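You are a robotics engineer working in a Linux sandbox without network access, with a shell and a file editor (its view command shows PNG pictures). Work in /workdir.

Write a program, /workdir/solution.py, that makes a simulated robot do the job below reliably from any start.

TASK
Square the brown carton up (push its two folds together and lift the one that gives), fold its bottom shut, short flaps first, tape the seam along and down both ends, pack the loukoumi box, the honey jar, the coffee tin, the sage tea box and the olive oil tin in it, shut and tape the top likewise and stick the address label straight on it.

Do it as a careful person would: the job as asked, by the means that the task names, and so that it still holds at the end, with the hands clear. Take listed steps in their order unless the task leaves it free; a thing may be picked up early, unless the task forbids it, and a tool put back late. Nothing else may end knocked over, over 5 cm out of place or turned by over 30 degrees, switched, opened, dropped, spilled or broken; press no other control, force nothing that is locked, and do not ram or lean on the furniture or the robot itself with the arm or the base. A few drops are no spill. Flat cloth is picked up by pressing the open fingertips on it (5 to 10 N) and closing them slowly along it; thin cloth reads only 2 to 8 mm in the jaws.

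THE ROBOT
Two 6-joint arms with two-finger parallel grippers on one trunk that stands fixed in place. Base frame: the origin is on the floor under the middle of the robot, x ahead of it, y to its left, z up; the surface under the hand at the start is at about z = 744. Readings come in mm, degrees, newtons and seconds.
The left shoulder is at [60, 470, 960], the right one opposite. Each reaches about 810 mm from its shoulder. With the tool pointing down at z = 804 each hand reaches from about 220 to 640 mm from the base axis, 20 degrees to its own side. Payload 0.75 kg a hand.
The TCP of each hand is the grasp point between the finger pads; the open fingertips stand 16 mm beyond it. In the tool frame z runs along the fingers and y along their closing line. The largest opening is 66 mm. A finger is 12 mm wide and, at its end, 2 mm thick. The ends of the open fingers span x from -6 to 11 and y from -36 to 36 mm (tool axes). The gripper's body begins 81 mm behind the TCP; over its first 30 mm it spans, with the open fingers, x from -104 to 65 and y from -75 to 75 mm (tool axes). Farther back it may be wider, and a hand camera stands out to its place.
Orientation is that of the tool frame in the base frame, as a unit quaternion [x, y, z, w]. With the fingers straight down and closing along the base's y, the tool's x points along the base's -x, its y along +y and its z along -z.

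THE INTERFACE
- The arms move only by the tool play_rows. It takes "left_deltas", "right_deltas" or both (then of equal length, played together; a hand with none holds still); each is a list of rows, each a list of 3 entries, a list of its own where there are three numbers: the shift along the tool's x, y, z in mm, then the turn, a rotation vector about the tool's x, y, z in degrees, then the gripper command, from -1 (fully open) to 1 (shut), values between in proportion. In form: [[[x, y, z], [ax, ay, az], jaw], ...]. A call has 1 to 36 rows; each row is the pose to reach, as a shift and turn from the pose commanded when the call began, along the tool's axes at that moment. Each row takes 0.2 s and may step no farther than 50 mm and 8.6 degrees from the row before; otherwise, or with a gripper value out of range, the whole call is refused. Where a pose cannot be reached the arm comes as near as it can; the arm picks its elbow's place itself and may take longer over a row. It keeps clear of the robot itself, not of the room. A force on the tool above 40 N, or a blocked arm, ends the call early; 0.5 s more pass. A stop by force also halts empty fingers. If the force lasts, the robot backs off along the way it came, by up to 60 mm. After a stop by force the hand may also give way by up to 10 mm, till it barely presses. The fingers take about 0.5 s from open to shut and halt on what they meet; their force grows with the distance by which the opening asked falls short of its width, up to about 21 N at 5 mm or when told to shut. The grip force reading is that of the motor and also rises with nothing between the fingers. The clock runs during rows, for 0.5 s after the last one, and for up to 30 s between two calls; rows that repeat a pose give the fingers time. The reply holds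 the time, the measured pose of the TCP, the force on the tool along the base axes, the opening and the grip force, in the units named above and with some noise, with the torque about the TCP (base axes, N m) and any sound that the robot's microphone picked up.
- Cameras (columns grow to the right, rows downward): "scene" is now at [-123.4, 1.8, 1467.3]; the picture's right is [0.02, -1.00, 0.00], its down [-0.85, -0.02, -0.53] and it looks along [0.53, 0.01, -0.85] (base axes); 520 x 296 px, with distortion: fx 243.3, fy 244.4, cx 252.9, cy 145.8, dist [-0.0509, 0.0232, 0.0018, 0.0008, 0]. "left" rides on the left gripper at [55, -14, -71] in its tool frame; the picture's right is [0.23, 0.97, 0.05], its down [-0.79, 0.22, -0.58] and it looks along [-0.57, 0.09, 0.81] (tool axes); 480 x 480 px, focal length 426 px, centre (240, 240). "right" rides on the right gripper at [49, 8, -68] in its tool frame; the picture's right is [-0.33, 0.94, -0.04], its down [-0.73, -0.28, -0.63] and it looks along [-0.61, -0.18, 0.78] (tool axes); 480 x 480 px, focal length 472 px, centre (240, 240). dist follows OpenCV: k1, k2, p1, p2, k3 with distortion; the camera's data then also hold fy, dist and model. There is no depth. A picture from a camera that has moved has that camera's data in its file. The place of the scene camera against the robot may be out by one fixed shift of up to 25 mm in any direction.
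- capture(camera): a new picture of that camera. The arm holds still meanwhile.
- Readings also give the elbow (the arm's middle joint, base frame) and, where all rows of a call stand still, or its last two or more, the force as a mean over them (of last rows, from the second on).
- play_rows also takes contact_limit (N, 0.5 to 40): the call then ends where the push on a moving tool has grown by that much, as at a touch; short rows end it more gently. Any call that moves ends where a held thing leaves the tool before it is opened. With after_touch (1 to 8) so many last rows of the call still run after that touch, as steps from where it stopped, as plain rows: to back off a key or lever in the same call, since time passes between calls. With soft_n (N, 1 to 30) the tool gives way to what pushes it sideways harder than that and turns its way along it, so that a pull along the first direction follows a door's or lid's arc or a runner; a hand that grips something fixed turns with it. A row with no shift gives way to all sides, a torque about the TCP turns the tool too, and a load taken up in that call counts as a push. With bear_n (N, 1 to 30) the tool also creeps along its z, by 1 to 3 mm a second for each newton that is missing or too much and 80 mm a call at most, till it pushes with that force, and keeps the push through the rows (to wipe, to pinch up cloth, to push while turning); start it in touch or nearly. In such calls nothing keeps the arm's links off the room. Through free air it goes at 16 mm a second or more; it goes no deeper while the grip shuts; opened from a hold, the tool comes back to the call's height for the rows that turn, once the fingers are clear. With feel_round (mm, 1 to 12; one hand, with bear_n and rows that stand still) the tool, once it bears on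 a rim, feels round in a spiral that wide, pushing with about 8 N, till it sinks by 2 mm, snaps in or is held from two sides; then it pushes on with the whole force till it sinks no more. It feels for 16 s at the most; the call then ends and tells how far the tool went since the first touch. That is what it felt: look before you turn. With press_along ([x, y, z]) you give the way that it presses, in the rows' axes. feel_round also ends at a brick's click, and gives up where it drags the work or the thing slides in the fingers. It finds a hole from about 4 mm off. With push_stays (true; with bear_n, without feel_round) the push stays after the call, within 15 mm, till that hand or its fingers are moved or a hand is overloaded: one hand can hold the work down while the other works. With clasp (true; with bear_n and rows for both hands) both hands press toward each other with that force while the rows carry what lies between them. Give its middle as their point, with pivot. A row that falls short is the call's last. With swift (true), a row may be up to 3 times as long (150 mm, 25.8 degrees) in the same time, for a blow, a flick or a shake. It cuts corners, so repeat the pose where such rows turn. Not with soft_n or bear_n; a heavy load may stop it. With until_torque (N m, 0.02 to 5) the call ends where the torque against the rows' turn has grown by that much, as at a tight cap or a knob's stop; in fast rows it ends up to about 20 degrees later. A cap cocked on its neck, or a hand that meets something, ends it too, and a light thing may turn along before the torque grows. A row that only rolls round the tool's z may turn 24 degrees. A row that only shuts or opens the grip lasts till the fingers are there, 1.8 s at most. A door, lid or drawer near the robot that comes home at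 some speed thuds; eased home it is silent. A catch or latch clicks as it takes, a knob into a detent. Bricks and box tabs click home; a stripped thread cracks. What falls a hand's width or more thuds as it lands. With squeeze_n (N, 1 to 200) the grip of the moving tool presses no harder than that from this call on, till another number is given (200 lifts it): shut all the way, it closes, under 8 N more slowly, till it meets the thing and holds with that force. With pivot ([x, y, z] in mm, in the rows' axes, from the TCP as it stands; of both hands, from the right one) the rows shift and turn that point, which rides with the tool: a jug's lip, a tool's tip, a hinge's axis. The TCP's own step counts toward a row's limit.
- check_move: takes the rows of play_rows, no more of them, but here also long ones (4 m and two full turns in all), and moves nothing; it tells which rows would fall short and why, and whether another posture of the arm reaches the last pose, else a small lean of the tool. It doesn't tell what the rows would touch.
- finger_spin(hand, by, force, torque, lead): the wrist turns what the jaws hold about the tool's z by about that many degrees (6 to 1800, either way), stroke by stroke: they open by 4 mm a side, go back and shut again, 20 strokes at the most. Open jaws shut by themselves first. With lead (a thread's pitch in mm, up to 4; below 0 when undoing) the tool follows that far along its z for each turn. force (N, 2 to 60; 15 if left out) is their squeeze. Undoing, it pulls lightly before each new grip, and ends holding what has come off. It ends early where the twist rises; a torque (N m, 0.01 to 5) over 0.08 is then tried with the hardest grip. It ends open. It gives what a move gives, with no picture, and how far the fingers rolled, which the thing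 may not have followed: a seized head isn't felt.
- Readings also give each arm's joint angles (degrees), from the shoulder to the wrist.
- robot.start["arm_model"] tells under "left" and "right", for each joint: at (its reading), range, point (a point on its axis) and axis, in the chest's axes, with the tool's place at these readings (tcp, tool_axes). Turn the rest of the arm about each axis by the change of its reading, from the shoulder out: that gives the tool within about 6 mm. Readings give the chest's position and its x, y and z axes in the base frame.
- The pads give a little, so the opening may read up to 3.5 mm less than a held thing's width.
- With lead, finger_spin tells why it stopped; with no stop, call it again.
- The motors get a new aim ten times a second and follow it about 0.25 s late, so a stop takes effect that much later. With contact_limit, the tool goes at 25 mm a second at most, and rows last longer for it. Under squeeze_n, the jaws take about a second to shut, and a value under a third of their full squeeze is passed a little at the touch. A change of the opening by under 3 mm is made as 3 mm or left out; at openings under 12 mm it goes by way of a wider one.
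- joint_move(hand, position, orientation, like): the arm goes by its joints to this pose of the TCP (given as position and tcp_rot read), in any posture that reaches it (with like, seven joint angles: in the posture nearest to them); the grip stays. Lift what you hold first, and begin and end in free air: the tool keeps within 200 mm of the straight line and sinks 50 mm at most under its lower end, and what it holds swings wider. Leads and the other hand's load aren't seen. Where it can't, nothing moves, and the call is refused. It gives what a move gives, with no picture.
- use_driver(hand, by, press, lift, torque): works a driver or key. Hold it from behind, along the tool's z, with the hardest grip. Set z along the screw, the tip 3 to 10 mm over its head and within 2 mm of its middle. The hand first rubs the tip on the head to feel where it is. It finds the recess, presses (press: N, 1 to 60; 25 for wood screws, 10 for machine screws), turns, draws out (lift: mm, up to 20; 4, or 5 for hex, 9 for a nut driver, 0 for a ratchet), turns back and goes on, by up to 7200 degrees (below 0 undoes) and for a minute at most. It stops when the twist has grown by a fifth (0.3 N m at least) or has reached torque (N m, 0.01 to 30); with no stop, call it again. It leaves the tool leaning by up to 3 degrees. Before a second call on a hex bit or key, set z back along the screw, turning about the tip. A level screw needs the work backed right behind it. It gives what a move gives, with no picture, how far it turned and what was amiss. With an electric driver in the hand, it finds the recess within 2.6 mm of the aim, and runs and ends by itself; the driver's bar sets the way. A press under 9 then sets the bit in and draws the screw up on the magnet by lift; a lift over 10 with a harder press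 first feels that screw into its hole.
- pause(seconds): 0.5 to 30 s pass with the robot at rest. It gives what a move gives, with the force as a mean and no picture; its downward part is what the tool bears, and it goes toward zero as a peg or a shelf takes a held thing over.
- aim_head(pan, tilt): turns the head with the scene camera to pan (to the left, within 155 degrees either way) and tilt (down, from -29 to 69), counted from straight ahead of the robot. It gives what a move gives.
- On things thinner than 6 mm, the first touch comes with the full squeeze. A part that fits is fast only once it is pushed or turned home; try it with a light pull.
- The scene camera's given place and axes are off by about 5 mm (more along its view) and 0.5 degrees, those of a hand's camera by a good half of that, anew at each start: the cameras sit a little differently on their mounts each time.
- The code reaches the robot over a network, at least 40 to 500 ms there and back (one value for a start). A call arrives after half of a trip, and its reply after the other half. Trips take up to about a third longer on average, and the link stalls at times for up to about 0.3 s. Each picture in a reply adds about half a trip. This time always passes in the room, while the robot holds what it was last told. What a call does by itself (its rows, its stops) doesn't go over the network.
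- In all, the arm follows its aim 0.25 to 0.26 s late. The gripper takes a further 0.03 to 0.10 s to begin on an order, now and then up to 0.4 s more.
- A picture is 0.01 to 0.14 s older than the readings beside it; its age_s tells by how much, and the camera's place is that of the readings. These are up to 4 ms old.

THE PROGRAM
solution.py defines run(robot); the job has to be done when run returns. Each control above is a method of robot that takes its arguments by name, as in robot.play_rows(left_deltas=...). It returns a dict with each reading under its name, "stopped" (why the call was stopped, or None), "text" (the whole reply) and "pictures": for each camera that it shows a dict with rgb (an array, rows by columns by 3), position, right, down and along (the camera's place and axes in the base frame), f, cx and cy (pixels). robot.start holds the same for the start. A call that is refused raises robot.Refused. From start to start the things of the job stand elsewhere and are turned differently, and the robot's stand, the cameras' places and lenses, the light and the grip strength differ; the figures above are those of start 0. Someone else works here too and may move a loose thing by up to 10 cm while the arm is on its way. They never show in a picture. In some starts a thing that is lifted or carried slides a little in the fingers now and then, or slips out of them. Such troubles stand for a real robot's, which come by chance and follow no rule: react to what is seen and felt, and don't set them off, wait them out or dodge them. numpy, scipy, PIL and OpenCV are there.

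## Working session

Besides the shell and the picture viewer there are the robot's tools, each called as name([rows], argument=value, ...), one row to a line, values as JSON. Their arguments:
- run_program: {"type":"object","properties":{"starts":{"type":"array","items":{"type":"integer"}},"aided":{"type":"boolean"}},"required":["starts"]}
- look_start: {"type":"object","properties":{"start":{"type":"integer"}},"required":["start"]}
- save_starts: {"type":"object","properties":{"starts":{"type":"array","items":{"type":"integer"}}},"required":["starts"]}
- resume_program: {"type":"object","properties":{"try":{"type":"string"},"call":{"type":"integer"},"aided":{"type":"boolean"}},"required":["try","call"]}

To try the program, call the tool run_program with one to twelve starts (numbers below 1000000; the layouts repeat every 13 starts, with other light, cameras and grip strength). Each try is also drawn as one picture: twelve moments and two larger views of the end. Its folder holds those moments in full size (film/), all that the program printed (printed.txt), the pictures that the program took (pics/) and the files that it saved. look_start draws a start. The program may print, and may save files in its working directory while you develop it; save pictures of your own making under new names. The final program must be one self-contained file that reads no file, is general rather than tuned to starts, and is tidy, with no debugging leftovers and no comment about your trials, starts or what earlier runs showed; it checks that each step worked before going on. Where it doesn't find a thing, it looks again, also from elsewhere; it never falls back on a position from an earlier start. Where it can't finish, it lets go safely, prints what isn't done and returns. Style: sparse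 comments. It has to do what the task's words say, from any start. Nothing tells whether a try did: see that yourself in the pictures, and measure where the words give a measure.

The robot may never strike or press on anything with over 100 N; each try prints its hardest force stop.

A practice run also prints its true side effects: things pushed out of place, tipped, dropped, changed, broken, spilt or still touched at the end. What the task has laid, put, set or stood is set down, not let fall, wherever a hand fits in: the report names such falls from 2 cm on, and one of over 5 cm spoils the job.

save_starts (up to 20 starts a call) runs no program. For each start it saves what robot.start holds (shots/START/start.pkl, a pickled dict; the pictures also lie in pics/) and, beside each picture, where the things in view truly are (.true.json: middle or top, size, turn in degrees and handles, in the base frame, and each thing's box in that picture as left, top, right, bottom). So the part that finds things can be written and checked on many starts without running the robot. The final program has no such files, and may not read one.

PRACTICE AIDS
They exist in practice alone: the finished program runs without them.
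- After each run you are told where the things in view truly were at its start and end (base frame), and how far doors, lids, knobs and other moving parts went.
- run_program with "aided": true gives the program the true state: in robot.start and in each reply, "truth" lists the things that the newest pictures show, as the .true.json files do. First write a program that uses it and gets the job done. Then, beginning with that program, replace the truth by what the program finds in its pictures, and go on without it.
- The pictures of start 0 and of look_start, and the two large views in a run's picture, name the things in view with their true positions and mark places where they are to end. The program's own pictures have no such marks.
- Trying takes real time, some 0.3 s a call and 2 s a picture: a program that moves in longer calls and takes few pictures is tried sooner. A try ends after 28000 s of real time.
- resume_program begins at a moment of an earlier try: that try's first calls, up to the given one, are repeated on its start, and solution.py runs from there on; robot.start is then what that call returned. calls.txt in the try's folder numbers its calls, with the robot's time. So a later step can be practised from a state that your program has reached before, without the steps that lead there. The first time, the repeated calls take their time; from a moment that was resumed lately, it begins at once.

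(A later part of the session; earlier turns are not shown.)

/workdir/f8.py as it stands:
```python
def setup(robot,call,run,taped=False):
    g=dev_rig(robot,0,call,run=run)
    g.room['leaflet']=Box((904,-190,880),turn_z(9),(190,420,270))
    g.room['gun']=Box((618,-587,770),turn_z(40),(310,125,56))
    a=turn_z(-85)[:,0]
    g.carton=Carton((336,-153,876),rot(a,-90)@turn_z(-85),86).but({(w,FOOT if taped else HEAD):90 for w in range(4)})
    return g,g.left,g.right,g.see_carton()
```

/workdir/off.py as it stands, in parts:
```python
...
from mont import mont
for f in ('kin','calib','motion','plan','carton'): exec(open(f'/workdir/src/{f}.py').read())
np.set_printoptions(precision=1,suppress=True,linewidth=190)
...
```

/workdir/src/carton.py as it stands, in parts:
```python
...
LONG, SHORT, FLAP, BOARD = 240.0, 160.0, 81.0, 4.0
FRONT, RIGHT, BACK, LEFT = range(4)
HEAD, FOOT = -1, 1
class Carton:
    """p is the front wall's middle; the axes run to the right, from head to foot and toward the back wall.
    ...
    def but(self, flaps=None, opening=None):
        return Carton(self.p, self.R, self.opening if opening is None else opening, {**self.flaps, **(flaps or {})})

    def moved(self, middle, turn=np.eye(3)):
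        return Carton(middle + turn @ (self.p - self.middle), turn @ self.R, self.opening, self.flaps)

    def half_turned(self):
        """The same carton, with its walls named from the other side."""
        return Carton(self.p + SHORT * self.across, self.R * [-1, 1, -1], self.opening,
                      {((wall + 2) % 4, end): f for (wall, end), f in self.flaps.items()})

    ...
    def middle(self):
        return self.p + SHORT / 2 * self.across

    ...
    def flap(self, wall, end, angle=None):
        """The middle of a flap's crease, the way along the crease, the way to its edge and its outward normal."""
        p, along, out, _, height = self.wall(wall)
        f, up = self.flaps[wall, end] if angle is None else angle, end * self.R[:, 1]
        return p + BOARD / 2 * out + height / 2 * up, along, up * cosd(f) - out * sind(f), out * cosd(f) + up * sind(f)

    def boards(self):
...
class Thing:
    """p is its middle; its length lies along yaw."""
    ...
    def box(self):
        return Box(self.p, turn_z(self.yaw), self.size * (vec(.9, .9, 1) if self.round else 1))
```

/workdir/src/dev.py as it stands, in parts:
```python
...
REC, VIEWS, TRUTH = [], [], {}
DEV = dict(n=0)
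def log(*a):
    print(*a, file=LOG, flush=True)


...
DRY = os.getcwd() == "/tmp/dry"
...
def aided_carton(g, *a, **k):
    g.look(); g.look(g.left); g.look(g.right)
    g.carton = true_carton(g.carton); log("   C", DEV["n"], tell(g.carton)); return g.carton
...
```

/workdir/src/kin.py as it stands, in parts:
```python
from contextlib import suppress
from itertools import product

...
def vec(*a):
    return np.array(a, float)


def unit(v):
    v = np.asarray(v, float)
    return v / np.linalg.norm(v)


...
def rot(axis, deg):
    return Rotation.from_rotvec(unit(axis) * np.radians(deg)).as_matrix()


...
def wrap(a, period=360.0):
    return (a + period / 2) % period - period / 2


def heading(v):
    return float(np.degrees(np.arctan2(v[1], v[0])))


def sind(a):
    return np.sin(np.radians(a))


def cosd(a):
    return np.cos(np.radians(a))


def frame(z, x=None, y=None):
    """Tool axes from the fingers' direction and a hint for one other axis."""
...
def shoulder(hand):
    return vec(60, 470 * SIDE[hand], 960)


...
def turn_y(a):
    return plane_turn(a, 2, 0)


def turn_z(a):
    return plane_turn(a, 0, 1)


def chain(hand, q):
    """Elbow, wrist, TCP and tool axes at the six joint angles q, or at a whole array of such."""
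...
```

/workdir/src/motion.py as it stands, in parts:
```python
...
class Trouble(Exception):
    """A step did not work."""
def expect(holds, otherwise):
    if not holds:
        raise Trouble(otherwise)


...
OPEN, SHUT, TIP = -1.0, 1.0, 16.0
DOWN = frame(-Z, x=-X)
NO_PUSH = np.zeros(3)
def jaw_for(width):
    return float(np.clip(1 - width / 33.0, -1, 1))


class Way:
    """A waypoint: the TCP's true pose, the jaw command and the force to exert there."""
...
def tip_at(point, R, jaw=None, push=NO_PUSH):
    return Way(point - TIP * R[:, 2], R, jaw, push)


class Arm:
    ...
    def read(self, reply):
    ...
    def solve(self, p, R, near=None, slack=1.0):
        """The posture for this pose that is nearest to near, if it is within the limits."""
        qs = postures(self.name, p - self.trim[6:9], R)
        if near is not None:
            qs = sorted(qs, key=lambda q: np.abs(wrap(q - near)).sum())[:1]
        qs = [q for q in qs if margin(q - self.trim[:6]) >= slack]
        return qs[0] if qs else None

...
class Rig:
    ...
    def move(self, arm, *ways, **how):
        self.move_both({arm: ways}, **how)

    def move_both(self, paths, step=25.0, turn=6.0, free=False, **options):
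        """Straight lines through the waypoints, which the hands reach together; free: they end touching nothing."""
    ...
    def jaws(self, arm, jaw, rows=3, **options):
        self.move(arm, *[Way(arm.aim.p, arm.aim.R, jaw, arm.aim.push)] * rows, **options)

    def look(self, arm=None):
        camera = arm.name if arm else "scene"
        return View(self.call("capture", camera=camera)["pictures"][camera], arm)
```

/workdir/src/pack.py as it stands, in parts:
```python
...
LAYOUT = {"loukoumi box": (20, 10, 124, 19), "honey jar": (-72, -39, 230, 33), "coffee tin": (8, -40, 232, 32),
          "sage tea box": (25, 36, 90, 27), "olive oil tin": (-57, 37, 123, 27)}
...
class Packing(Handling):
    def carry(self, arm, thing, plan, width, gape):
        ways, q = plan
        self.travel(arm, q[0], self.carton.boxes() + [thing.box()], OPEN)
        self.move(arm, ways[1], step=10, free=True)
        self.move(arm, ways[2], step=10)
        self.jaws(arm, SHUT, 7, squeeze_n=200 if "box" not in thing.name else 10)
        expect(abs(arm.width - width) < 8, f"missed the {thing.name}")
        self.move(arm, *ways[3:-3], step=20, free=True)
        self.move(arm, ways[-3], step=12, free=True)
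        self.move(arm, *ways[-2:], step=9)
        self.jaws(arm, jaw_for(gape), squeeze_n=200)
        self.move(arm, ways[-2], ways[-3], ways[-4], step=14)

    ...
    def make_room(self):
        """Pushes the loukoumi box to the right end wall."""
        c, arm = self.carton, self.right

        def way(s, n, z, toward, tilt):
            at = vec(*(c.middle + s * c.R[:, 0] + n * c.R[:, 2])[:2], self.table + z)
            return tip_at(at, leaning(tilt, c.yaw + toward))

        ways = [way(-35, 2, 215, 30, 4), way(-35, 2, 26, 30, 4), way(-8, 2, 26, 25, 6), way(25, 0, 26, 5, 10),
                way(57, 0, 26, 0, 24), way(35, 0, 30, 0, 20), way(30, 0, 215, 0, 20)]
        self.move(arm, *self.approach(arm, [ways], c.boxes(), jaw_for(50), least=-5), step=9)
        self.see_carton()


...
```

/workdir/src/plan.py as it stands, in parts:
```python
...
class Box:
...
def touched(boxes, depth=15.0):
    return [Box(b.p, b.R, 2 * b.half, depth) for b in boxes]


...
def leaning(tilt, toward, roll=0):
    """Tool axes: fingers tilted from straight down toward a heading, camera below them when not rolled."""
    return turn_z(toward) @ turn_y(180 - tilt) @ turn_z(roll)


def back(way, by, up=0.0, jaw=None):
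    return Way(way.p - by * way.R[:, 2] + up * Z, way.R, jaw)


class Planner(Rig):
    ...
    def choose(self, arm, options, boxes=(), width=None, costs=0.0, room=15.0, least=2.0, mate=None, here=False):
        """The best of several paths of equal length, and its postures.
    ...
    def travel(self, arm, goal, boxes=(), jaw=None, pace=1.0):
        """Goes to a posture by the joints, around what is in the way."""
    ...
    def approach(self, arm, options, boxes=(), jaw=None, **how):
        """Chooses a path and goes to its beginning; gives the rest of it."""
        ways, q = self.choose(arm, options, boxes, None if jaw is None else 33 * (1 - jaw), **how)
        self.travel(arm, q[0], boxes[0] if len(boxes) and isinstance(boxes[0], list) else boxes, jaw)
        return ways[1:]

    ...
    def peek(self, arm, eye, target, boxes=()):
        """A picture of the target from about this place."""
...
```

```bash
cd /workdir; ./lc | uniq | tail -22
```

```text
 C 226 mid [436 -253 797] yaw -91 up [-0.0, -1.0, -0.0] open 92 H[1, 1, 1, 0] F[90, 90, 90, 90]
 C 252 mid [436 -253 797] yaw -91 up [0.0, -1.0, -0.0] open 92 H[1, 1, 1, 0] F[90, 90, 90, 90]
 C 258 mid [435 -253 797] yaw -91 up [-0.0, -1.0, -0.0] open 92 H[1, 1, 1, 0] F[90, 90, 90, 90]
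 in loukoumi box [79 2] yaw -89 tilt 0 [8 42]
 C 283 mid [435 -253 797] yaw -91 up [-0.0, -1.0, -0.0] open 92 H[1, 1, 1, 0] F[90, 90, 90, 90]
 in loukoumi box [79 2] yaw -89 tilt 0 [8 42]
 C 308 mid [435 -253 797] yaw -91 up [-0.0, -1.0, -0.0] open 92 H[1, 1, 1, 0] F[90, 90, 90, 90]
 C 333 mid [435 -253 797] yaw -91 up [-0.0, -1.0, -0.0] open 92 H[1, 1, 1, 0] F[90, 90, 90, 90]
 in sage tea box [21 37] yaw -89 tilt 6 [4 77]
 C 358 mid [435 -253 797] yaw -91 up [-0.0, -1.0, -0.0] open 92 H[1, 1, 1, 0] F[90, 90, 90, 90]
 in sage tea box [21 37] yaw -89 tilt 6 [4 77]
 in olive oil tin [-60 36] yaw -57 tilt 0 [7 83]
 in loukoumi box [79 2] yaw -89 tilt 0 [7 42]
 in honey jar [-70 -36] yaw -29 tilt 0 [7 70]
 in coffee tin [6 -38] yaw -89 tilt 0 [4 79]
 in sage tea box [21 37] yaw -89 tilt 6 [4 77]
 in olive oil tin [-60 36] yaw -57 tilt 0 [7 83]
```

```bash
cd /workdir; for r in 47 52 53; do echo "# $r"; sed -n '/^def main/,$p' runs/0${r}_start0/solution.py | cut -c1-330; ./lg $r | grep '^@' | cut -c1-110; done
```

```text
# 47
def main(robot):
    g,L,R,c=setup(robot,160,46);T=g.table
    g.look(R);gun_fix(R)
    g.call('aim_head',pan=-25,tilt=48)
    a,n=c.R[:,0],c.R[:,2];top=c.middle+52.5*Z
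    W=lambda s,z,d=-45,f=0,fa=0: gun_way(top+s*a+(12+z)*Z,d,a,-f*Z-fa*a)
    for w in ((122,0,-55,5,0),(132,-4,-60,3,2),(136,-14,-65,0,4),(136,-35,-70,0,4),(136,-65,-70,0,4),(136,-65,-55,0,3),(136,-65,-40,0,3),(142,-65,-25,0,2),(180,-65,-25,0,0)):
        g.move(R,W(*w),step=6,turn=3);g.look();g.look(R);gun_in_hand(R)
    g.move(L,back(L.aim,30,80));see(g,c)
# 52
def main(robot):
    g,L,R,c=setup(robot,156,46);T=g.table
    g.look(R);gun_fix(R)
    g.call('aim_head',pan=-25,tilt=48)
    gun_probe(g,c,[(10,0,-80,8),(30,0,-80,8),(50,0,-85,8),(70,0,-90,8),(90,0,-92,8),(110,0,-92,8),(122,0,-88,4),(134,-6,-88,1,2),(132,-18,-90,0,6),(126,-18,-90,0,8),(122,-18,-90,0,10),(122,-35,-90,0,10),(122,-55,-90,0,10),(122,-75,-90,0,10),(124,-60,-70,0,8),(124,-60,-50,0,8),(126,-60,-35,0,8),(130,-60,-20,0,6),(180,-60,-20),(26
    gun_put(g,(618,-587),40)
    a,n=c.R[:,0],c.R[:,2];top=c.middle+52.5*Z
    g.peek(R,top+300*a+80*Z,top+124*a-20*Z,c.boxes());see(g,c)
@ 160 (10, 0, -80, 8) s 8 z -0 o -3 d -82 22.0 [2 0 2] rip, rip
@ 163 (30, 0, -80, 8) s 27 z -1 o -2 d -82 22.0 [-7 6 -0] 
@ 166 (50, 0, -85, 8) s 48 z 1 o -2 d -87 22.0 [-7 6 -1] 
@ 169 (70, 0, -90, 8) s 67 z 1 o -1 d -92 22.0 [-7 6 0] 
@ 172 (90, 0, -92, 8) s 87 z -0 o -0 d -93 22.0 [-6 6 1] 
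@ 175 (110, 0, -92, 8) s 107 z 1 o 1 d -94 22.0 [-6 6 1] snap
@ 178 (122, 0, -88, 4) s 121 z 1 o -0 d -89 22.0 [1 1 -8] 
@ 181 (134, -6, -88, 1, 2) s 133 z -9 o 0 d -87 21.7 [-7 8 -2] 
@ 184 (132, -18, -90, 0, 6) s 135 z -19 o 2 d -90 21.7 [1 -4 -1] rip
@ 187 (126, -18, -90, 0, 8) s 129 z -18 o 2 d -90 21.7 [8 -12 -9] 
@ 190 (122, -18, -90, 0, 10) s 127 z -19 o 2 d -89 21.7 [8 -13 -10] rip
@ 193 (122, -35, -90, 0, 10) s 126 z -36 o 6 d -89 21.7 [-1 -4 1] rip
@ 196 (122, -55, -90, 0, 10) s 127 z -57 o 5 d -89 22.0 [-5 -0 1] 
@ 199 (122, -75, -90, 0, 10) s 132 z -96 o 8 d -84 22.4 [-6 2 1] 
@ 202 (124, -60, -70, 0, 8) s 132 z -75 o 4 d -65 23.2 [4 -6 -8] 
@ 205 (124, -60, -50, 0, 8) s 132 z -65 o 3 d -46 23.2 [2 -2 -8] 
@ 208 (126, -60, -35, 0, 8) s 134 z -61 o 5 d -32 22.8 [2 -3 -9] snap
@ 211 (130, -60, -20, 0, 6) s 144 z -54 o 10 d -16 23.2 [-1 -3 -7] 
@ 214 (180, -60, -20) s 201 z -60 o 4 d -14 22.8 [-8 3 -10] 
@ 217 (260, -84, -10) s 285 z -83 o 4 d -4 22.8 [4 -1 1] 
# 53
def main(robot):
    g,L,R,c=setup(robot,198,48);T=g.table
    g.call('aim_head',pan=-12,tilt=48)
    c=flip(g,c,(421,-235))
```

```bash
cd /workdir; sed -i 's/way(57, 0, 26, 0, 24)/way(66, 0, 26, 0, 26)/; /^class Job/,$d' src/pack.py
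cat >> src/turn.py <<'E'

    def slide(self, spot, by):
        """Takes two opposite walls between the fingertips, slides the carton toward the spot and turns it."""
        c = self.carton
        walls = sorted(range(4), key=lambda wall: abs(wrap(heading(c.wall(wall)[2]) + by / 2 - 100)))
        shift = vec(*(spot - c.middle)[:2], 0)
        steps = [(0, 45, 50, 0), (0, 25, 0, 0), (0, 0, 0, 0), (0, 0, 0, 5), *[(t, 0, 0, 5) for t in (.25, .5, .75, 1)],
                 (1, 0, 0, 0), (1, 25, 0, 0), (1, 45, 50, 0)]

        def way(wall, lean, t, out, up, push):
            at, _, outward, _, _ = c.wall(wall)
            M, (tilt, skew, roll, follow) = turn_z(t * by), lean
            R = leaning(tilt, heading(-outward) + by * (0.5 + follow * (t - 0.5)) + skew, roll)
            return tip_at(c.middle + t * shift + M @ (at - c.middle + (BOARD + 2 + out) * outward) + (15 + up) * Z, R,
                          SHUT, -push * M @ outward)

        leans = list(product((45, 58, 70), (-30, -15, 0, 15, 30), (0, 90, 180, 270), (0.3, 0.8)))
        paths = {}
        for arm, wall in zip(self.arms, (walls[0], (walls[0] + 2) % 4)):
            boxes = [c.moved(c.middle + t * shift, turn_z(t * by)).boxes(wall, depth=30) for t, *_ in steps]
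            paths[arm] = self.approach(arm, [[way(wall, lean, *s) for s in steps] for lean in leans], boxes, SHUT, room=8)
        self.move_both(paths, step=10)
        along = turn_z(by) @ c.wall(walls[0])[1]
        c = c.moved(c.middle + shift - along * (shift @ along), turn_z(by))
        self.carton = c.half_turned() if c.R[1, 0] > 0 else c
        self.see_carton()

    def place(self, spot, by):
        """Turns the standing carton by this angle and brings it to the spot."""
        for _ in range(8):
            if abs(by) < 4:
                return
            yaw, turn = self.carton.yaw, by / np.ceil(abs(by) / 66)
            self.slide(spot, turn)
            by -= turn + wrap(self.carton.yaw - yaw - turn, 180)
        raise Trouble("the carton does not turn")
E
cat > src/shut.py <<'E'


# ---------------------------------------------------------------- shutting

def pliers(c, arm, wall, flip, angle, roll, gape, push, inset=48, rise=0, dip=8):
    """One finger lies on a short flap, inset from a long wall; as the hand rolls, the other draws that wall's flap in."""
    crease, _, way, out = c.flap(LEFT if arm.side > 0 else RIGHT, HEAD, angle)
    inward, outside = arm.side * c.R[:, 0], c.wall(wall)[2]
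    at = crease + (80 - inset) * np.sign(c.across @ outside) * c.across + 45 * way + 2 * out + rise * Z
    R = frame(inward, x=flip * Z)
    outer = np.sign(R[:, 1] @ outside)
    edge = unit(R @ vec(.35 * flip, .4 * outer, 1))
    R = rot(np.cross(edge, inward), np.degrees(np.arccos(edge @ inward))) @ R
    R = rot(np.cross(Z, inward), dip) @ rot(np.cross(outside, Z), roll) @ R
    return Way(at - R @ vec(2 - 6 * flip, -outer * (gape / 2 + 2), TIP), R, jaw_for(gape), -push * Z)


class Shutting(Packing):
    def crease_short_flaps(self):
        c, to, paths, mate = self.carton, 100, {}, False
        angles = {wall: np.r_[c.flaps[wall, HEAD] - 25, np.linspace(c.flaps[wall, HEAD], to, 7)] for wall in (LEFT, RIGHT)}
        for arm, wall in zip(self.arms, angles):
            def on(angle, tilt, skew, roll):
                crease, _, way, out = c.flap(wall, HEAD, angle)
                R = leaning(tilt + max(0, 60 - angle) / 4, heading(-c.wall(wall)[2]) + skew, roll)
                return tip_at(crease + 58 * way + 3 * out, R)

            options = [[on(angle, *lean) for angle in angles[wall]]
                       for lean in product((30, 42, 55, 65), range(-45, 46, 15), range(0, 360, 45))]
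            boxes = [c.but({(w, HEAD): f[max(k, 1)] for w, f in angles.items()}).boxes((wall, HEAD), depth=30)
                     for k in range(8)]
            paths[arm] = self.choose(arm, options, boxes, 0, mate=mate, least=-3)
            mate = paths[arm][1], 0
        for arm, (_, q) in paths.items():
            self.travel(arm, q[0], c.boxes(), SHUT)
        self.move_both({arm: ways[1:] + ways[-2::-1] for arm, (ways, _) in paths.items()}, step=9)
        self.carton = c.but({(wall, HEAD): 54 for wall in angles})
        self.see_carton()

    def fold_long_flaps(self):
        c, paths = self.carton, {}
        first = min(c.flaps[LEFT, HEAD], c.flaps[RIGHT, HEAD]) - 25
        press = [(f, 10, 66, max(0, f - 50) / 4, 48, 0, 8 + 0.3 * (98 - f)) for f in np.linspace(first, 98, 6)]
        fold = [(98, *s) for s in ((50, 66, 14), (85, 66, 14), (88, 48, 14), (88, 32, 14), (88, 32, 14), (70, 32, 7, 58, 4),
                                   (45, 42, 5, 84, 10, 15), (20, 62, 5, 112, 13, 25), (0, 66, 10, 118, 8, 33))]
        hold = [(98, -18, gape, 10, 54 + 0.9 * gape, 8 + 0.3 * gape, 33) for gape in (66, 50, 34, 18, 8)]
        for arm, wall in ((self.right, BACK), (self.left, FRONT)):
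            options = [[pliers(c, arm, wall, flip, *s) for s in press + fold + hold * (wall == BACK)] for flip in (1, -1)]
            options = [[back(ways[0], 45)] + ways for ways in options]
            paths[arm] = self.approach(arm, options, [c.boxes()] + [[]] * (len(options[0]) - 1), OPEN)
        self.move_both({arm: ways[:1] for arm, ways in paths.items()}, step=9, free=True)
        self.move_both({arm: ways[1:6] for arm, ways in paths.items()}, step=8)
        self.spy()
        for arm, ways in paths.items():
            self.move(arm, *ways[6:], step=6, turn=5)
            self.spy()
        self.move_both({arm: [back(arm.aim, 0, 20), back(arm.aim, 20, 85)] for arm in self.arms}, step=12)
        self.carton = c.but({(wall, HEAD): 86 if wall % 2 else 52 for wall in range(4)})
        self.see_carton()
E
cat > src/tape.py <<'E'


# ---------------------------------------------------------------- taping

# In the gun's own axes: toward the nose, toward the roll's side and up, from the table under its middle.
HANDLE, ROLLER = vec(-92, -16.5, 29), vec(138, -52, 29)
GUN_BALLS = [(138, -52, 15, 14), (138, -52, 43, 14), (35, 8.5, 29, 56), (95, -30, 29, 30), (-40, -16.5, 29, 18)]


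class Taping(Shutting):
    def gun_path(self, inward):
        """From the gun's place up till it hangs from the jaws; it turns in them while its nose rests on the table."""
        home = self.things["red tape gun"]
        u, v, _ = turn_z(home.yaw).T
        at = vec(*home.p[:2], self.table) + turn_z(home.yaw) @ HANDLE
        near = inward * unit((shoulder("right") - at) * [1, 1, 0])
        return [Way(at + up * Z + share * near, frame(u * sind(tilt) - Z * cosd(tilt), y=v)) for up, share, tilt in
                ((85, 0, 45), (40, 0, 45), (0, 0, 45), (80, 0, 45), (156, 0, 45), (206, .4, 28), (246, 1, 0))]

    def take_gun(self):
        arm = self.right
        self.see_thing("red tape gun")
        lying = self.room.pop("red tape gun")
        inwards = vec(0, 50, 100, 160, -50)
        self.gun_ways, q = self.choose(arm, [self.gun_path(k) for k in inwards], self.carton.boxes(), 66, 0.02 * abs(inwards))
        self.travel(arm, q[0], self.carton.boxes() + [lying], OPEN)
        self.move(arm, self.gun_ways[1], step=12, free=True)
        self.move(arm, self.gun_ways[2], step=10)
        self.jaws(arm, SHUT, 5)
        expect(17 < arm.width < 28, "missed the tape gun")
        arm.load, arm.load_at = 2.0, vec(-40, 16, 40)
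        self.move(arm, *self.gun_ways[3:5], step=8)
        arm.load, arm.load_at = 3.5, vec(0, 16, 125)
        self.move(arm, *self.gun_ways[5:], step=12)
        R = turn_y(5) @ np.column_stack([Z, Y, -X])
        self.gun = -R @ HANDLE, R
        self.see_gun()

    def gun_way(self, roller, lean, toward, push=NO_PUSH):
        """The roller at this place, its axis level, the handle leaning toward a heading."""
        p, R = self.gun
        go = turn_z(toward)[:, 0]
        axis = np.cross(Z, go)
        tool = rot(axis, lean) @ np.column_stack([-Z, -go, axis]) @ R.T
        self.right.push_at = p + R @ ROLLER
        return Way(roller - tool @ self.right.push_at, tool, push=push)

    def swing_gun(self, *goals):
        p, R = self.gun
        aim, ways = self.right.aim, []
        nose, _, axis = (aim.R @ R).T
        go = unit(np.cross(axis, Z))
        now = np.r_[aim.p + aim.R @ (p + R @ ROLLER), np.degrees(np.arctan2(-nose @ go, -nose[2])), heading(go)]
        for goal in goals:
            goal = np.r_[goal[0], goal[1], now[4] + wrap(goal[2] - now[4])]
            ways += [self.gun_way(g[:3], g[3], g[4]) for g in np.linspace(now, goal, 6)[1:]]
            now = goal
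        self.move(self.right, *ways, step=18, turn=4, free=True)

    def put_gun_back(self):
        arm, ways = self.right, self.gun_ways
        self.move(arm, ways[6], ways[5], back(ways[4], 0, 15), step=14, turn=4)
        arm.load, arm.load_at = 2.0, vec(-40, 16, 40)
        self.move(arm, ways[3], back(ways[2], 0, 2), step=8)
        arm.load, arm.push_at, self.gun = 0.0, np.zeros(3), None
        self.jaws(arm, OPEN)
        self.move(arm, back(ways[2], 0, 100))
        self.see_thing("red tape gun")

    def hold_seam(self):
        c, arm = self.carton, self.left
        at = c.middle + 55 * Z - 95 * c.R[:, 0]
        options = [[tip_at(at + up * Z, leaning(tilt, c.yaw + skew, roll), push=-push * Z)
                    for up, push in ((80, 0), (40, 0), (0, 4), (0, 12))]
                   for tilt, skew, roll in product((45, 60, 68), (0, 15, 25), (0, 180))]
        shut = c.but({(wall, HEAD): 90 for wall in range(4)})
        self.move(arm, *self.approach(arm, options, [c.boxes(), [], [], touched(shut.boxes(), 60)], OPEN, least=-2), step=8)
        self.carton = shut

    def lay_strip(self):
        """Tape from beyond the seam's middle to its right end and down that wall."""
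        self.take_gun()
        self.hold_seam()
        c = self.see_carton()
        a, top = c.R[:, 0], c.middle + 64.5 * Z
        self.swing_gun((top + 230 * a + 30 * Z, 30, c.yaw), (top - 45 * a + 35 * Z, 45, c.yaw))
        self.see_gun()

        def roll(*steps):
            self.move(self.right, *[self.gun_way(top + s * a + z * Z, lean, c.yaw, -down * Z - against * a)
                                    for s, z, lean, down, against in steps], step=6, turn=4)
            self.spy()

        roll((-45, 4, 45, 0, 0), (-45, 0, 45, 7, 0), (20, 0, 50, 7, 0), (115, 0, 60, 7, 0))
        roll((125, -1, 65, 4, 0), (135, -8, 72, 1, 2), (131, -16, LEAN, 0, 3), (128, -18, LEAN, 0, 6))
        roll((128, -40, LEAN, 0, 6))
        roll((128, -62, LEAN, 0, 6))
        roll((129, -58, 50, 0, 4), (131, -58, 30, 0, 4), (135, -58, 22, 0, 2))
        roll((150, -58, 22, 0, 0), (230, -50, 15, 0, 0))
        self.move(self.left, back(self.left.aim, 0, 15), back(self.left.aim, 40, 80))
        self.put_gun_back()
        self.see_carton()


LEAN = 78
E
cat > src/job.py <<'E'


class Job(Taping):
    pass
E
cat >> src/dev.py <<'E'
def aided_gun(g):
    g.look(); g.look(g.left); g.look(g.right); R = g.right
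    if DRY: return
    t = TRUTH['red tape gun']; c, h = R.R.T @ (vec(*t['centre']) - R.p), R.R.T @ (vec(*t['handles'][0]) - R.p)
    u = unit((c - h) * [1, 0, 1]); G = np.column_stack([u, Y, np.cross(u, Y)])
    g.gun = h * [1, 0, 1] - G @ vec(-96, -16.5, 29), G
    log('  gun', DEV["n"], h, 'roller', g.gun[0] + G @ ROLLER)
def spy(g):
    heard = REC[-1]['r'].get('heard'); c = g.carton; aided_carton(g); k, g.carton = g.carton, c
    if getattr(g, 'gun', None) and not DRY:
        t = TRUTH['red tape gun']; cc, h = vec(*t['centre']), vec(*t['handles'][0]); a, n = k.R[:, 0], k.R[:, 2]
        r = rot(n, -18.3) @ unit(cc - h) * 236.5 + h - k.middle - 64.5 * Z; u = rot(n, -10) @ unit(cc - h)
        log('   roller s %.0f z %.0f o %.0f lean %.0f' % (r @ a, r[2], r @ n, np.degrees(np.arctan2(-u @ a, -u[2]))), g.right.width, g.right.force.round(), heard or '')
Job.see_gun, Job.spy = aided_gun, spy
E
python3 - <<'E'
s=open('/workdir/src/turn.py').read();print(s[-3300:-3100])
s=open('/workdir/f8.py').read()
s=s.replace("g.room['gun']=Box((618,-587,770),turn_z(40),(310,125,56))","t=g.things['red tape gun']=Thing('red tape gun',(618,-587,770),40,(310,125,56));g.room[t.name]=t.box()");open('/workdir/f8.py','w').write(s)
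E
sed -i 's/pack,dev/pack,shut,tape,job,dev/' mk
cat > e8.py <<'E'
def main(robot):
    g,L,R,c=setup(robot,360,61,1);T=g.table
    for k in LAYOUT: del g.room[k]
    g.slide(vec(430,-200,0),0)
    g.crease_short_flaps();g.fold_long_flaps()
    g.lay_strip()
    c=g.carton;g.peek(R,c.middle+300*c.R[:,0]+130*Z,c.middle+124*c.R[:,0]+20*Z,c.boxes())
    g.place(vec(400,-200,0),180)
E
./mk f8.py e8.py; python3 dry.py 61 360; grep chose /tmp/dry/log.txt
```

```text
 self.carton = c.moved(goal + Z, turn(1))
        self.see_carton()

    def lay_over(self):
        """Clasps the end walls with the fingertips and lays the carton on its side, its foot toward the ro
['374 r p [ 441. -360.  909.] e [4.3 0.  4. ] [ 0.1 -0.9 -0. ] q [ -5.  25. 100.  47.  83.   2.] F [-10.  -4.  -4.] w 0.0', '378 r p [ 517. -322.  935.] e [3.6 0.6 6.2] [ 0.2 -1.1 -0.1] q [ 3. 36. 71. 39. 91. 66.] F [-10.  -4.  -4.] w 66.0'] Traceback (most recent call last):
    main(robot)
    g.crease_short_flaps();g.fold_long_flaps()
    paths[arm] = self.approach(arm, options, [c.boxes()] + [[]] * (len(options[0]) - 1), OPEN)
    ways, q = self.choose(arm, options, boxes, None if jaw is None else 33 * (1 - jaw), **how)
    t = time.time(); w, q = _choose(self, arm, options, *a, **k)
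    raise Trouble(f"no room for the {arm.name} hand ({nearest:.0f} mm)")
<run_path>.Trouble: no room for the left hand (-inf mm)


   chose l of 120 score -2.3 gap 8.1 tilt 58 toward -88 [  41.   40.   86.   81.   39. -109.] 0.0s
   chose r of 120 score -1.0 gap 9.1 tilt 58 toward 122 [-7. 38. 90. 42. 96. 38.] 0.0s
   chose l of 224 score -14.6 gap 5.7 tilt 42 toward -73 [ 54.  57.  47.  22.  37. 103.] 0.0s
   chose r of 224 score -2.8 gap 13.2 tilt 30 toward 107 [ 14.  24. 104.  36.  59.  22.] 0.1s
   chose r of 2 score -4.4 gap 22.7 tilt 51 toward 123 [ 7. 40. 83. 44. 87. 87.] 0.0s
```

```bash
cd /workdir; python3 - <<'E'
import re
for f in ('pack','tape'):
    s=open(f'src/{f}.py').read()
    s=s.replace('''        self.jaws(arm, SHUT, 7, squeeze_n=200 if "box" not in thing.name else 10)
        expect(abs(arm.width - width) < 8, f"missed the {thing.name}")
''','''        self.grasp(arm, thing.name, width, 8, 10 if "box" in thing.name else 200)
''').replace('''        self.jaws(arm, SHUT, 5)
        expect(17 < arm.width < 28, "missed the tape gun")
''','''        self.grasp(arm, "tape gun", 22, 5)
''');open(f'src/{f}.py','w').write(s)
s=open('src/motion.py').read()
s=s.replace('''    def look(''','''    def grasp(self, arm, name, width, slack, squeeze=200):
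        self.jaws(arm, SHUT, 7, squeeze_n=squeeze)
        expect(abs(arm.width - width) < slack, f"missed the {name}")

    def look(''');open('src/motion.py','w').write(s)
s=open('src/kin.py').read()
open('src/kin.py','w').write(s.replace("from itertools","from copy import copy\nfrom itertools"))
E
cat > src/job.py <<'E'


class Job(Taping):
    pass


class Rehearsal(Job):
    """Plans the steps without moving, to rate a place for the carton."""

    def __init__(self, job, carton):
        vars(self).update(vars(job), carton=carton, room=dict(job.room), things=dict(job.things), merit=0.0)
        self.left, self.right = self.arms = copy(job.left), copy(job.right)
        for arm in self.arms:
            self.travel(arm, arm.solve(vec(330, 480 * arm.side, 1040), DOWN))

    def choose(self, *args, **how):
        plan = super().choose(*args, **how)
        self.merit = min(self.merit, self.rating[0])
        return plan

    def travel(self, arm, goal, boxes=(), jaw=None):
        _, _, p, R = chain(arm.name, goal)
        self.play({arm: [(Way(p + arm.trim[6:9], R, arm.aim.jaw if jaw is None else jaw), goal, arm.trail, (p, R))]}, {})

    def play(self, rows, options):
        for arm, r in rows.items():
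            arm.aim, arm.aim_q, arm.trail, arm.sent = r[-1]
            arm.p, arm.R, arm.width = arm.aim.p, arm.aim.R, 33 * (1 - arm.aim.jaw)

    def grasp(self, arm, *args):
        self.jaws(arm, SHUT)

    def see_carton(self, *args, **how):
        return self.carton

    def see_thing(self, name):
        self.room[name] = self.things[name].box()
        return self.things[name]

    def see_gun(self):
        pass

    spy = see_gun
E
cat > rmap.py <<'E'
import pickle,sys
for f in 'kin calib motion plan carton sight turn pack shut tape job'.split(): exec(open(f'/workdir/src/{f}.py').read())
class F: start=pickle.load(open('/workdir/shots/0/start.pkl','rb'))
g=Job(F);T=g.table=737;g.things={'red tape gun':Thing('red tape gun',(500,-600,T+28),10,(310,125,56))}
def stand(x,y,yaw,up):
    c=Carton((0,0,0),rot(turn_z(yaw)[:,0],-90)@turn_z(yaw),88).but({(w,FOOT):90*up for w in range(4)})
    return c.moved(vec(x,y,T+c.stand))
def rate(c,act):
    r=Rehearsal(g,c)
    try: act(r)
    except Trouble as e: return '  '+('L' if 'left' in str(e) else 'R')
    return '%3.0f'%-r.merit
def show(nm,act,up,fl={},yaws=(-55,-70,-85,-100,-115)):
    print(nm,'up',up,'yaws',yaws,'y=-60..-300 by 40')
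    for x in (510,470,430,390,350,310):
        print(x,' |'.join(''.join(rate(stand(x,y,yaw,up).but(fl),act) for y in range(-60,-301,-40)) for yaw in yaws))
SH={(1,HEAD):54,(3,HEAD):54};LG={(w,HEAD):86 if w%2 else 52 for w in range(4)}
exec(sys.argv[1])
E
time python3 rmap.py "show('pliers',Job.fold_long_flaps,1,SH);show('pliers',Job.fold_long_flaps,0,SH);show('tape',Job.lay_strip,1,LG);show('tape',Job.lay_strip,0,LG)"
```

```text
pliers up 1 yaws (-55, -70, -85, -100, -115) y=-60..-300 by 40
510   R  R  R  R  R  R  R |  R  R  R  R  R  R  R |  R  R  R  R  R  R  R |  L  L  L  L  L  L  L |  R  R  L  L  L  L  L
470   R  R  R  R  R  R  R |  R  R  R  R  R  R  R |  R  L  L  L  L  L  L |  5 12  L  L  L  L  L |  R  R  L  L  L  L  L
430   R  R  R  R  R  R  R |  R  R  R  R  L  L  L |  L  L  L  L  L  L  L |  L  L  L  L  L  L  L |  R  R  L  L  L  L  L
390   R  R  R  R  R  R  R |  L  L  L  L  L  L  L |  L  L  L  L  L  L  L |  L  L  L  L  L  L  L |  R 10  L  L  L  L  L
350   R  R  L  L  L  L  L |  L  L  L  L  L  L  L |  L  L  L  L  L  L  L |  L  L  L  L  L  L  L |  R  7  9  L  L  L  L
310   L  L  L  L  L  L  L |  L  L  L  L  L  L  L |  L  L  L  L  L  L  L |  L  L  L  L  L  L  L |  9  8  6 10  R  R  R
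pliers up 0 yaws (-55, -70, -85, -100, -115) y=-60..-300 by 40
510   R  R  R  R  R  R  R |  R  R  R  R  R  R  R |  R  R  R  R  R  R  R |  L  L  L  L  L  L  L |  L  L  L  L  L  L  L
470   R  R  R  R  R  R  R |  R  R  R  R  R  R  R |  R  R  R  R  L  L  R |  5 10  L  L  L  L  L |  R  L  L  L  L  L  L
430   R  R  R  R  R  R  R |  R  R  R  R  R  R  R |  L  L  L  L  L  L  L |  5  5  8  L  L  L  L |  R  R  L  L  L  L  L
390   R  R  R  R  R  R  R |  R  R  L  L  L  L  L |  L  L  L  L  L  L  L |  5  5  6  9  L  L  L |  R  R  R  L  L  L  L
350   R  R  R  R  R  R  R |  L  L  L  L  8  L  L |  L  L  L  L  L  L  L |  L  L  L  L 12  L  L |  R  R  R  L  L  L  L
310   R  L  L  L  L  L  L |  L  L  L  L  L  L  L |  L  L  L  L  L  L  L |  L  L  L  L  L 19  L |  R  R  R  R  L  L  L
tape up 1 yaws (-55, -70, -85, -100, -115) y=-60..-300 by 40
510   R  R  R  R  R  R  L |  R  R  R  R  R  R  L |  4  4  4  4  4 11  L |  4  4  4  5 13  L  L |  4  6  L  L  L  L  L
470   R  R  R  R  R  R  R |  R  R  R  R  R  R  R |  4  4  4  4  4  4  L |  4  4  4  4  5 14  L |  4  4  5 11  L  L  L
430   R  R  R  R  R  R  R |  4  4  4  4  R  R  R |  4  4  4  4  4  4  8 |  4  4  4  4  4  5  L |  4  4  4  5 10  L  L
390   R  R  R  R  R  R  R |  4  4  4  4  4  R  R |  4  4  4  4  4  4  4 |  4  4  4  4  4  4  8 |  R  4  4  4  5 12  L
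350   R  R  R  R  R  R  R |  4  4  4  4  4  R  R |  4  4  4  4  4  4  4 |  4  4  4  4  4  4  4 |  R  R  4  4  4  5  L
310   4  4  4  R  R  R  R |  4  4  4  4  4  4  R |  4  4  4  4  4  4  4 |  4  4  4  4  4  4  4 |  R  R  4  4  4  4  7
tape up 0 yaws (-55, -70, -85, -100, -115) y=-60..-300 by 40
510   R  R  R  R  R  R  L |  R  R  R  R  R  R  L |  R  R  R  R  R  R  L |  4  4  4  6 15  L  L |  5  9 19  L  L  L  L
470   R  R  R  R  R  R  R |  R  R  R  R  R  R  R |  4  4  4  4  R  R  R |  4  4  4  4  6 15  L |  4  4  7 15  L  L  L
430   R  R  R  R  R  R  R |  R  R  R  R  R  R  R |  4  4  4  4  4  R  R |  4  4  4  4  4  6 20 |  4  4  4  6 14  L  L
390   R  R  R  R  R  R  R |  4  R  R  R  R  R  R |  4  4  4  4  4  4  R |  4  4  4  4  4  4  8 |  4  4  4  4  6 15  L
350   R  R  R  R  R  R  R |  4  4  4  4  R  R  R |  4  4  4  4  4  4  R |  4  4  4  4  4  4  4 |  R  4  4  4  4  7 17
310   R  R  R  R  R  R  R |  4  4  4  4  4  R  R |  4  4  4  4  4  4  R |  4  4  4  4  4  4  4 |  R  R  4  4  4  R  R
real	1m24.596s
user	1m24.160s
sys	0m0.550s
```

```bash
cd /workdir; python3 - <<'E'
s=open('src/shut.py').read()
s=s.replace("def pliers(c, arm, wall, flip, angle","def pliers(c, wall, flip, splay, angle").replace("c.flap(LEFT if arm.side > 0 else RIGHT, HEAD, angle)","c.flap(RIGHT, HEAD, angle)").replace("arm.side * c.R[:, 0], c.wall","-c.R[:, 0], c.wall").replace(".4 * outer","splay * outer")
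i=s.index("    def fold_long_flaps")
s=s[:i]+'''    def press_flap(self, wall, along, out, angles, push):
        """Plans for the left fingertips to come down on a flap."""
        c = self.carton

        def on(angle, R):
            crease, side, way, normal = c.flap(wall, HEAD, angle)
            return tip_at(crease + along * side + out * way + 2 * normal, R, SHUT,
                          -push * np.clip((angle - 50) / 48 if wall == LEFT else angle - 89, 0, 1) * Z)

        options = [[on(angle, leaning(tilt, c.yaw + skew, roll)) for angle in angles]
                   for tilt, skew, roll in product((35, 45, 55, 64), range(-45, 61, 15), range(0, 360, 45))]
        least = c.flaps[wall, HEAD]
        boxes = [c.but({(wall, HEAD): max(angle, least)}).boxes((wall, HEAD), depth=45) for angle in angles]
        swept = [c.but({(BACK if wall == LEFT else FRONT, HEAD): angle}).boards() for angle in (30, 60, 85)]
        boxes[-1] += [boards[BACK if wall == LEFT else FRONT, HEAD] for boards in swept]
        return options, boxes

    def fold_long_flap(self, wall):
        """The left hand keeps down what is folded, the right one draws the flap in."""
        c, arm = self.carton, self.right
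        angles = np.linspace(min(c.flaps[LEFT, HEAD], c.flaps[RIGHT, HEAD]) - 25, 98, 6)
        press = [(f, 10, 66, 12 * max(0, k - 2) / 3, 48, 0, 8 + 0.3 * (98 - f)) for k, f in enumerate(angles)]
        fold = [(98, *s) for s in ((50, 66, 14), (85, 66, 14), (88, 48, 14), (88, 32, 14), (88, 32, 14), (70, 32, 7, 58, 4),
                                   (45, 42, 5, 84, 10, 15), (20, 62, 5, 112, 13, 25), (0, 66, 10, 118, 8, 33))]
        kinds = list(product((1, -1), (0.4, 0.25, 0.1)))
        options = [[pliers(c, wall, *kind, *s) for s in press + fold] for kind in kinds]
        ways = self.approach(arm, [[back(ways[0], 55)] + ways for ways in options], [c.boxes()] + [[]] * 15, OPEN,
                             costs=np.array([10 * (0.4 - splay) for _, splay in kinds]))
        self.move(arm, ways[0], step=9, free=True)
        paths = {arm: ways[1:6]}
        if wall == BACK:
            paths[self.left] = self.approach(self.left, *self.press_flap(LEFT, 38, 45, angles, 11), SHUT, room=8, least=-3)
        self.move_both(paths, step=8)
        self.spy()
        self.move(arm, *ways[6:], step=6, turn=5)
        self.spy()
        self.carton = c.but({(w, HEAD): 90 for w in (LEFT, RIGHT, wall)})

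    def fold_long_flaps(self):
        arm = self.left
        self.fold_long_flap(BACK)
        self.move(arm, back(arm.aim, 0, 25), step=10)
        self.move(arm, *self.approach(arm, *self.press_flap(BACK, 80, 48, (55, 80, 90), 12), room=8, least=-3), step=8)
        self.move(self.right, back(self.right.aim, 0, 20), back(self.right.aim, 70, 20), step=14)
        self.fold_long_flap(FRONT)
        self.move_both({arm: [back(arm.aim, 0, 20), back(arm.aim, 20, 85)] for arm in self.arms}, step=12)
        self.carton = self.carton.but({(wall, HEAD): 86 if wall % 2 else 52 for wall in range(4)})
        self.see_carton()
'''
open('src/shut.py','w').write(s)
E
export OMP_NUM_THREADS=1 OPENBLAS_NUM_THREADS=1; python3 rmap.py "show('pliers',Job.fold_long_flaps,1,SH,(-70,-85,-100,-115));show('slide',lambda r:r.slide(r.carton.middle,60),1,LG,(-60,-80,-100,-120))" >/tmp/a & python3 rmap.py "show('pliers',Job.fold_long_flaps,0,SH,(-70,-85,-100,-115));show('crease',Job.crease_short_flaps,1,{},(-70,-85,-100,-115))"; wait; cat /tmp/a
```

```text
pliers up 0 yaws (-70, -85, -100, -115) y=-60..-300 by 40
510   R  R  R  R  R  R  R |  R 13 11 10 19  L  L |  9 11 12 21  L  L  L | 16  L  L  L  L  L  L
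470   R  R  R  R  R  R  R |  8  8  7  8 10 21  L |  7  9  9 11 21  L  L |  R 13 19  L  L  L  L
430  15 11  9  8  7  9  L |  6  6  6  6  8 12  L |  7  7  8  9 13  L  L |  R  R 12 17  L  L  L
390   7  7  6  5  6  7 10 |  5  6  6  6  6  9 13 |  8  6  6  8  9 17  L |  R  R 11 12 18  L  L
350   6  5  5  5  6  6  7 |  5  6  6  5  6  7 10 |  8  8  6  6  8 10 20 |  R  R  R 11 11 22  L
310   5  6  6  6  6  6  6 |  5  6  5  5  6  6  7 | 10  8  8  8  9  9 12 |  R  R  R  R  R  R  L
crease up 1 yaws (-70, -85, -100, -115) y=-60..-300 by 40
510   4  4 10 17 29  L  L |  4  7 12 18  L  L  L |  7 13 18 22  L  L  L | 15 18  L  L  L  L  L
470   4  4  6 12 20  L  L |  3  4  8 14 21  L  L |  4  6 12 19 24  L  L |  8 15 18  L  L  L  L
430   4  4  4  9 15 25  L |  3  3  4  9 17 26  L |  4  4  7 13 20  L  L |  4  7 15 18  L  L  L
390   4  4  4  4 12 19  L |  4  4  4  5 11 21  L |  4  4  4  8 15 23  L |  4  4  8 16 18  L  L
350   4  4  4  4  8 17 27 |  4  4  4  4  8 15 29 |  4  4  4  5 12 18 31 |  5  4  4 11 17 21  L
310   5  5  5  6  6 15 22 |  4  4  4  4  5 11 22 |  4  4  4  4  8 14 24 |  6  6  5  6 13 18  L
pliers up 1 yaws (-70, -85, -100, -115) y=-60..-300 by 40
510   R  R  R  R  R  R  R | 10  8  8  9 23  L  L |  9 10 12 21  L  L  L | 15  L  L  L  L  L  L
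470   R  R 15 12 11 14  L |  8  6  7  7 11  L  L |  7  8  9 13 22  L  L | 12 12 20  L  L  L  L
430   8  7  7  7  7  9  L |  6  5  5  6  7 12  L |  8  8  7  8 14  L  L | 13 12 12 18  L  L  L
390   7  6  6  5  6  7 13 |  6  5  5  6  6  8 17 |  9  8  8  7  8 16  L |  R 13 12 12 17  L  L
350   6  6  6  5  5  6  8 |  6  6  5  5  6  6 12 | 10  9  8  8  8  9 23 |  R  R 13  R 14  L  L
310   6  6  6  6  6  6  8 |  7  6  6  5  5  6  8 | 12 11 10 11 12 12 12 |  R  R  R  R  R  R  L
slide up 1 yaws (-60, -80, -100, -120) y=-60..-300 by 40
510   L  L  L  L  L  L  L |  R  R  R  R  R  R  L | 11  7  7  7  7  L  L |  3  4  5  L  L  L  L
470   L  L  L  L  L  L  L |  R  R  R  R  R  R  L |  4  4  4  4  4  6  L |  3  3  4  5  8  L  L
430  14  L  L  L  L  L  L |  R  R 14 12 11 11  L |  3  3  3  3  3  4  9 |  3  3  3  4  4  9  L
390   5  7  L  L  L  L  L |  7  6  5  4  4  6 11 |  3  3  3  3  3  3  7 |  3  3  3  3  4  6  L
350   3  4  6  L  L  L  L |  L  L  L  L  L  L  L |  3  3  3  4  5  5  5 |  3  2  3  3  3  4 12
310   8  8 10  R  L  L  L |  L  L  L  L  L  L  L |  6  6  6  6  6  7 16 |  3  3  3  3  3  5  8
```

```bash
cd /workdir; sed -i 's/vec(430,-200,0),0/vec(430,-180,0),0/; s/vec(400,-200,0)/vec(410,-180,0)/' e8.py; ./mk f8.py e8.py; python3 dry.py 61 360; grep chose /tmp/dry/log.txt | cut -c9-60 | tr '\n' ';'
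```

```text
['475 l p [338. -56. 889.] e [ 1.  -2.4 22. ] [-1.8 -1.1 -0.1] q [ 59.  33. 108. -12. -31.  12.] F [8. 1. 3.] w 0.0', '475 r p [ 484. -305.  878.] e [ 1.5 -0.3  7.7] [-0.  -1.   0.1] q [   1.   40.   83.   52.   88. -132.] F [-10.  -4.  -4.] w 0.0'] Traceback (most recent call last):
    main(robot)
    g.place(vec(410,-180,0),180)
    self.slide(spot, turn)
    paths[arm] = self.approach(arm, [[way(wall, lean, *s) for s in steps] for lean in leans], boxes, SHUT, room=8)
    ways, q = self.choose(arm, options, boxes, None if jaw is None else 33 * (1 - jaw), **how)
    t = time.time(); w, q = _choose(self, arm, options, *a, **k)
    raise Trouble(f"no room for the {arm.name} hand ({nearest:.0f} mm)")
<run_path>.Trouble: no room for the left hand (-inf mm)


 l of 120 score -2.3 gap 10.0 tilt 70 toward -73 [ 4; r of 120 score -1.1 gap 9.1 tilt 58 toward 122 [-5.; l of 224 score -11.1 gap 8.8 tilt 42 toward -88 [  ; r of 224 score -2.9 gap 13.2 tilt 30 toward 107 [ 1; r of 6 score -4.3 gap 25.7 tilt 42 toward 121 [13. ; l of 256 score -1.6 gap 12.7 tilt 35 toward -91 [  ; l of 256 score -5.8 gap 2.7 tilt 45 toward -76 [  4; r of 6 score -4.1 gap 27.5 tilt 42 toward 58 [ 19. ; r of 5 score -4.3 gap 26.7 tilt 0 toward 0 [-21.  2; l of 18 score -1.3 gap 31.1 tilt 45 toward -91 [ 47; r of 270 score -0.6 gap 97.8 tilt 31 toward 132 [ -; l of 120 score -3.3 gap 10.9 tilt 70 toward -49 [ 8; r of 120 score -3.2 gap 6.9 tilt 70 toward 101 [   ; l of 120 score -8.0 gap 3.0 tilt 70 toward -67 [ 60; r of 120 score -2.0 gap 10.1 tilt 58 toward 113 [  ;
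```

```bash
cd /workdir; python3 - <<'E'
s=open('src/turn.py').read()
s=s.replace("            yaw, turn = self.carton.yaw, by / np.ceil(abs(by) / 66)\n","            yaw = self.carton.yaw\n            turn = np.clip(by, -35, 100 - (yaw - 45) % 90)\n")
open('src/turn.py','w').write(s)
E
./mk f8.py e8.py; python3 dry.py 61 360; grep chose /tmp/dry/log.txt | tail -6| cut -c9-60 | tr '\n' ';'
```

```text
dry ok
 l of 120 score -3.2 gap 10.9 tilt 70 toward -52 [ 7; r of 120 score -1.8 gap 10.6 tilt 58 toward 113 [  ; l of 120 score -6.7 gap 4.5 tilt 70 toward -51 [ 75; r of 120 score -2.5 gap 9.7 tilt 58 toward 114 [  5; l of 120 score -9.7 gap 5.5 tilt 45 toward -85 [44.; r of 120 score -1.9 gap 9.3 tilt 70 toward 110 [-10;
```

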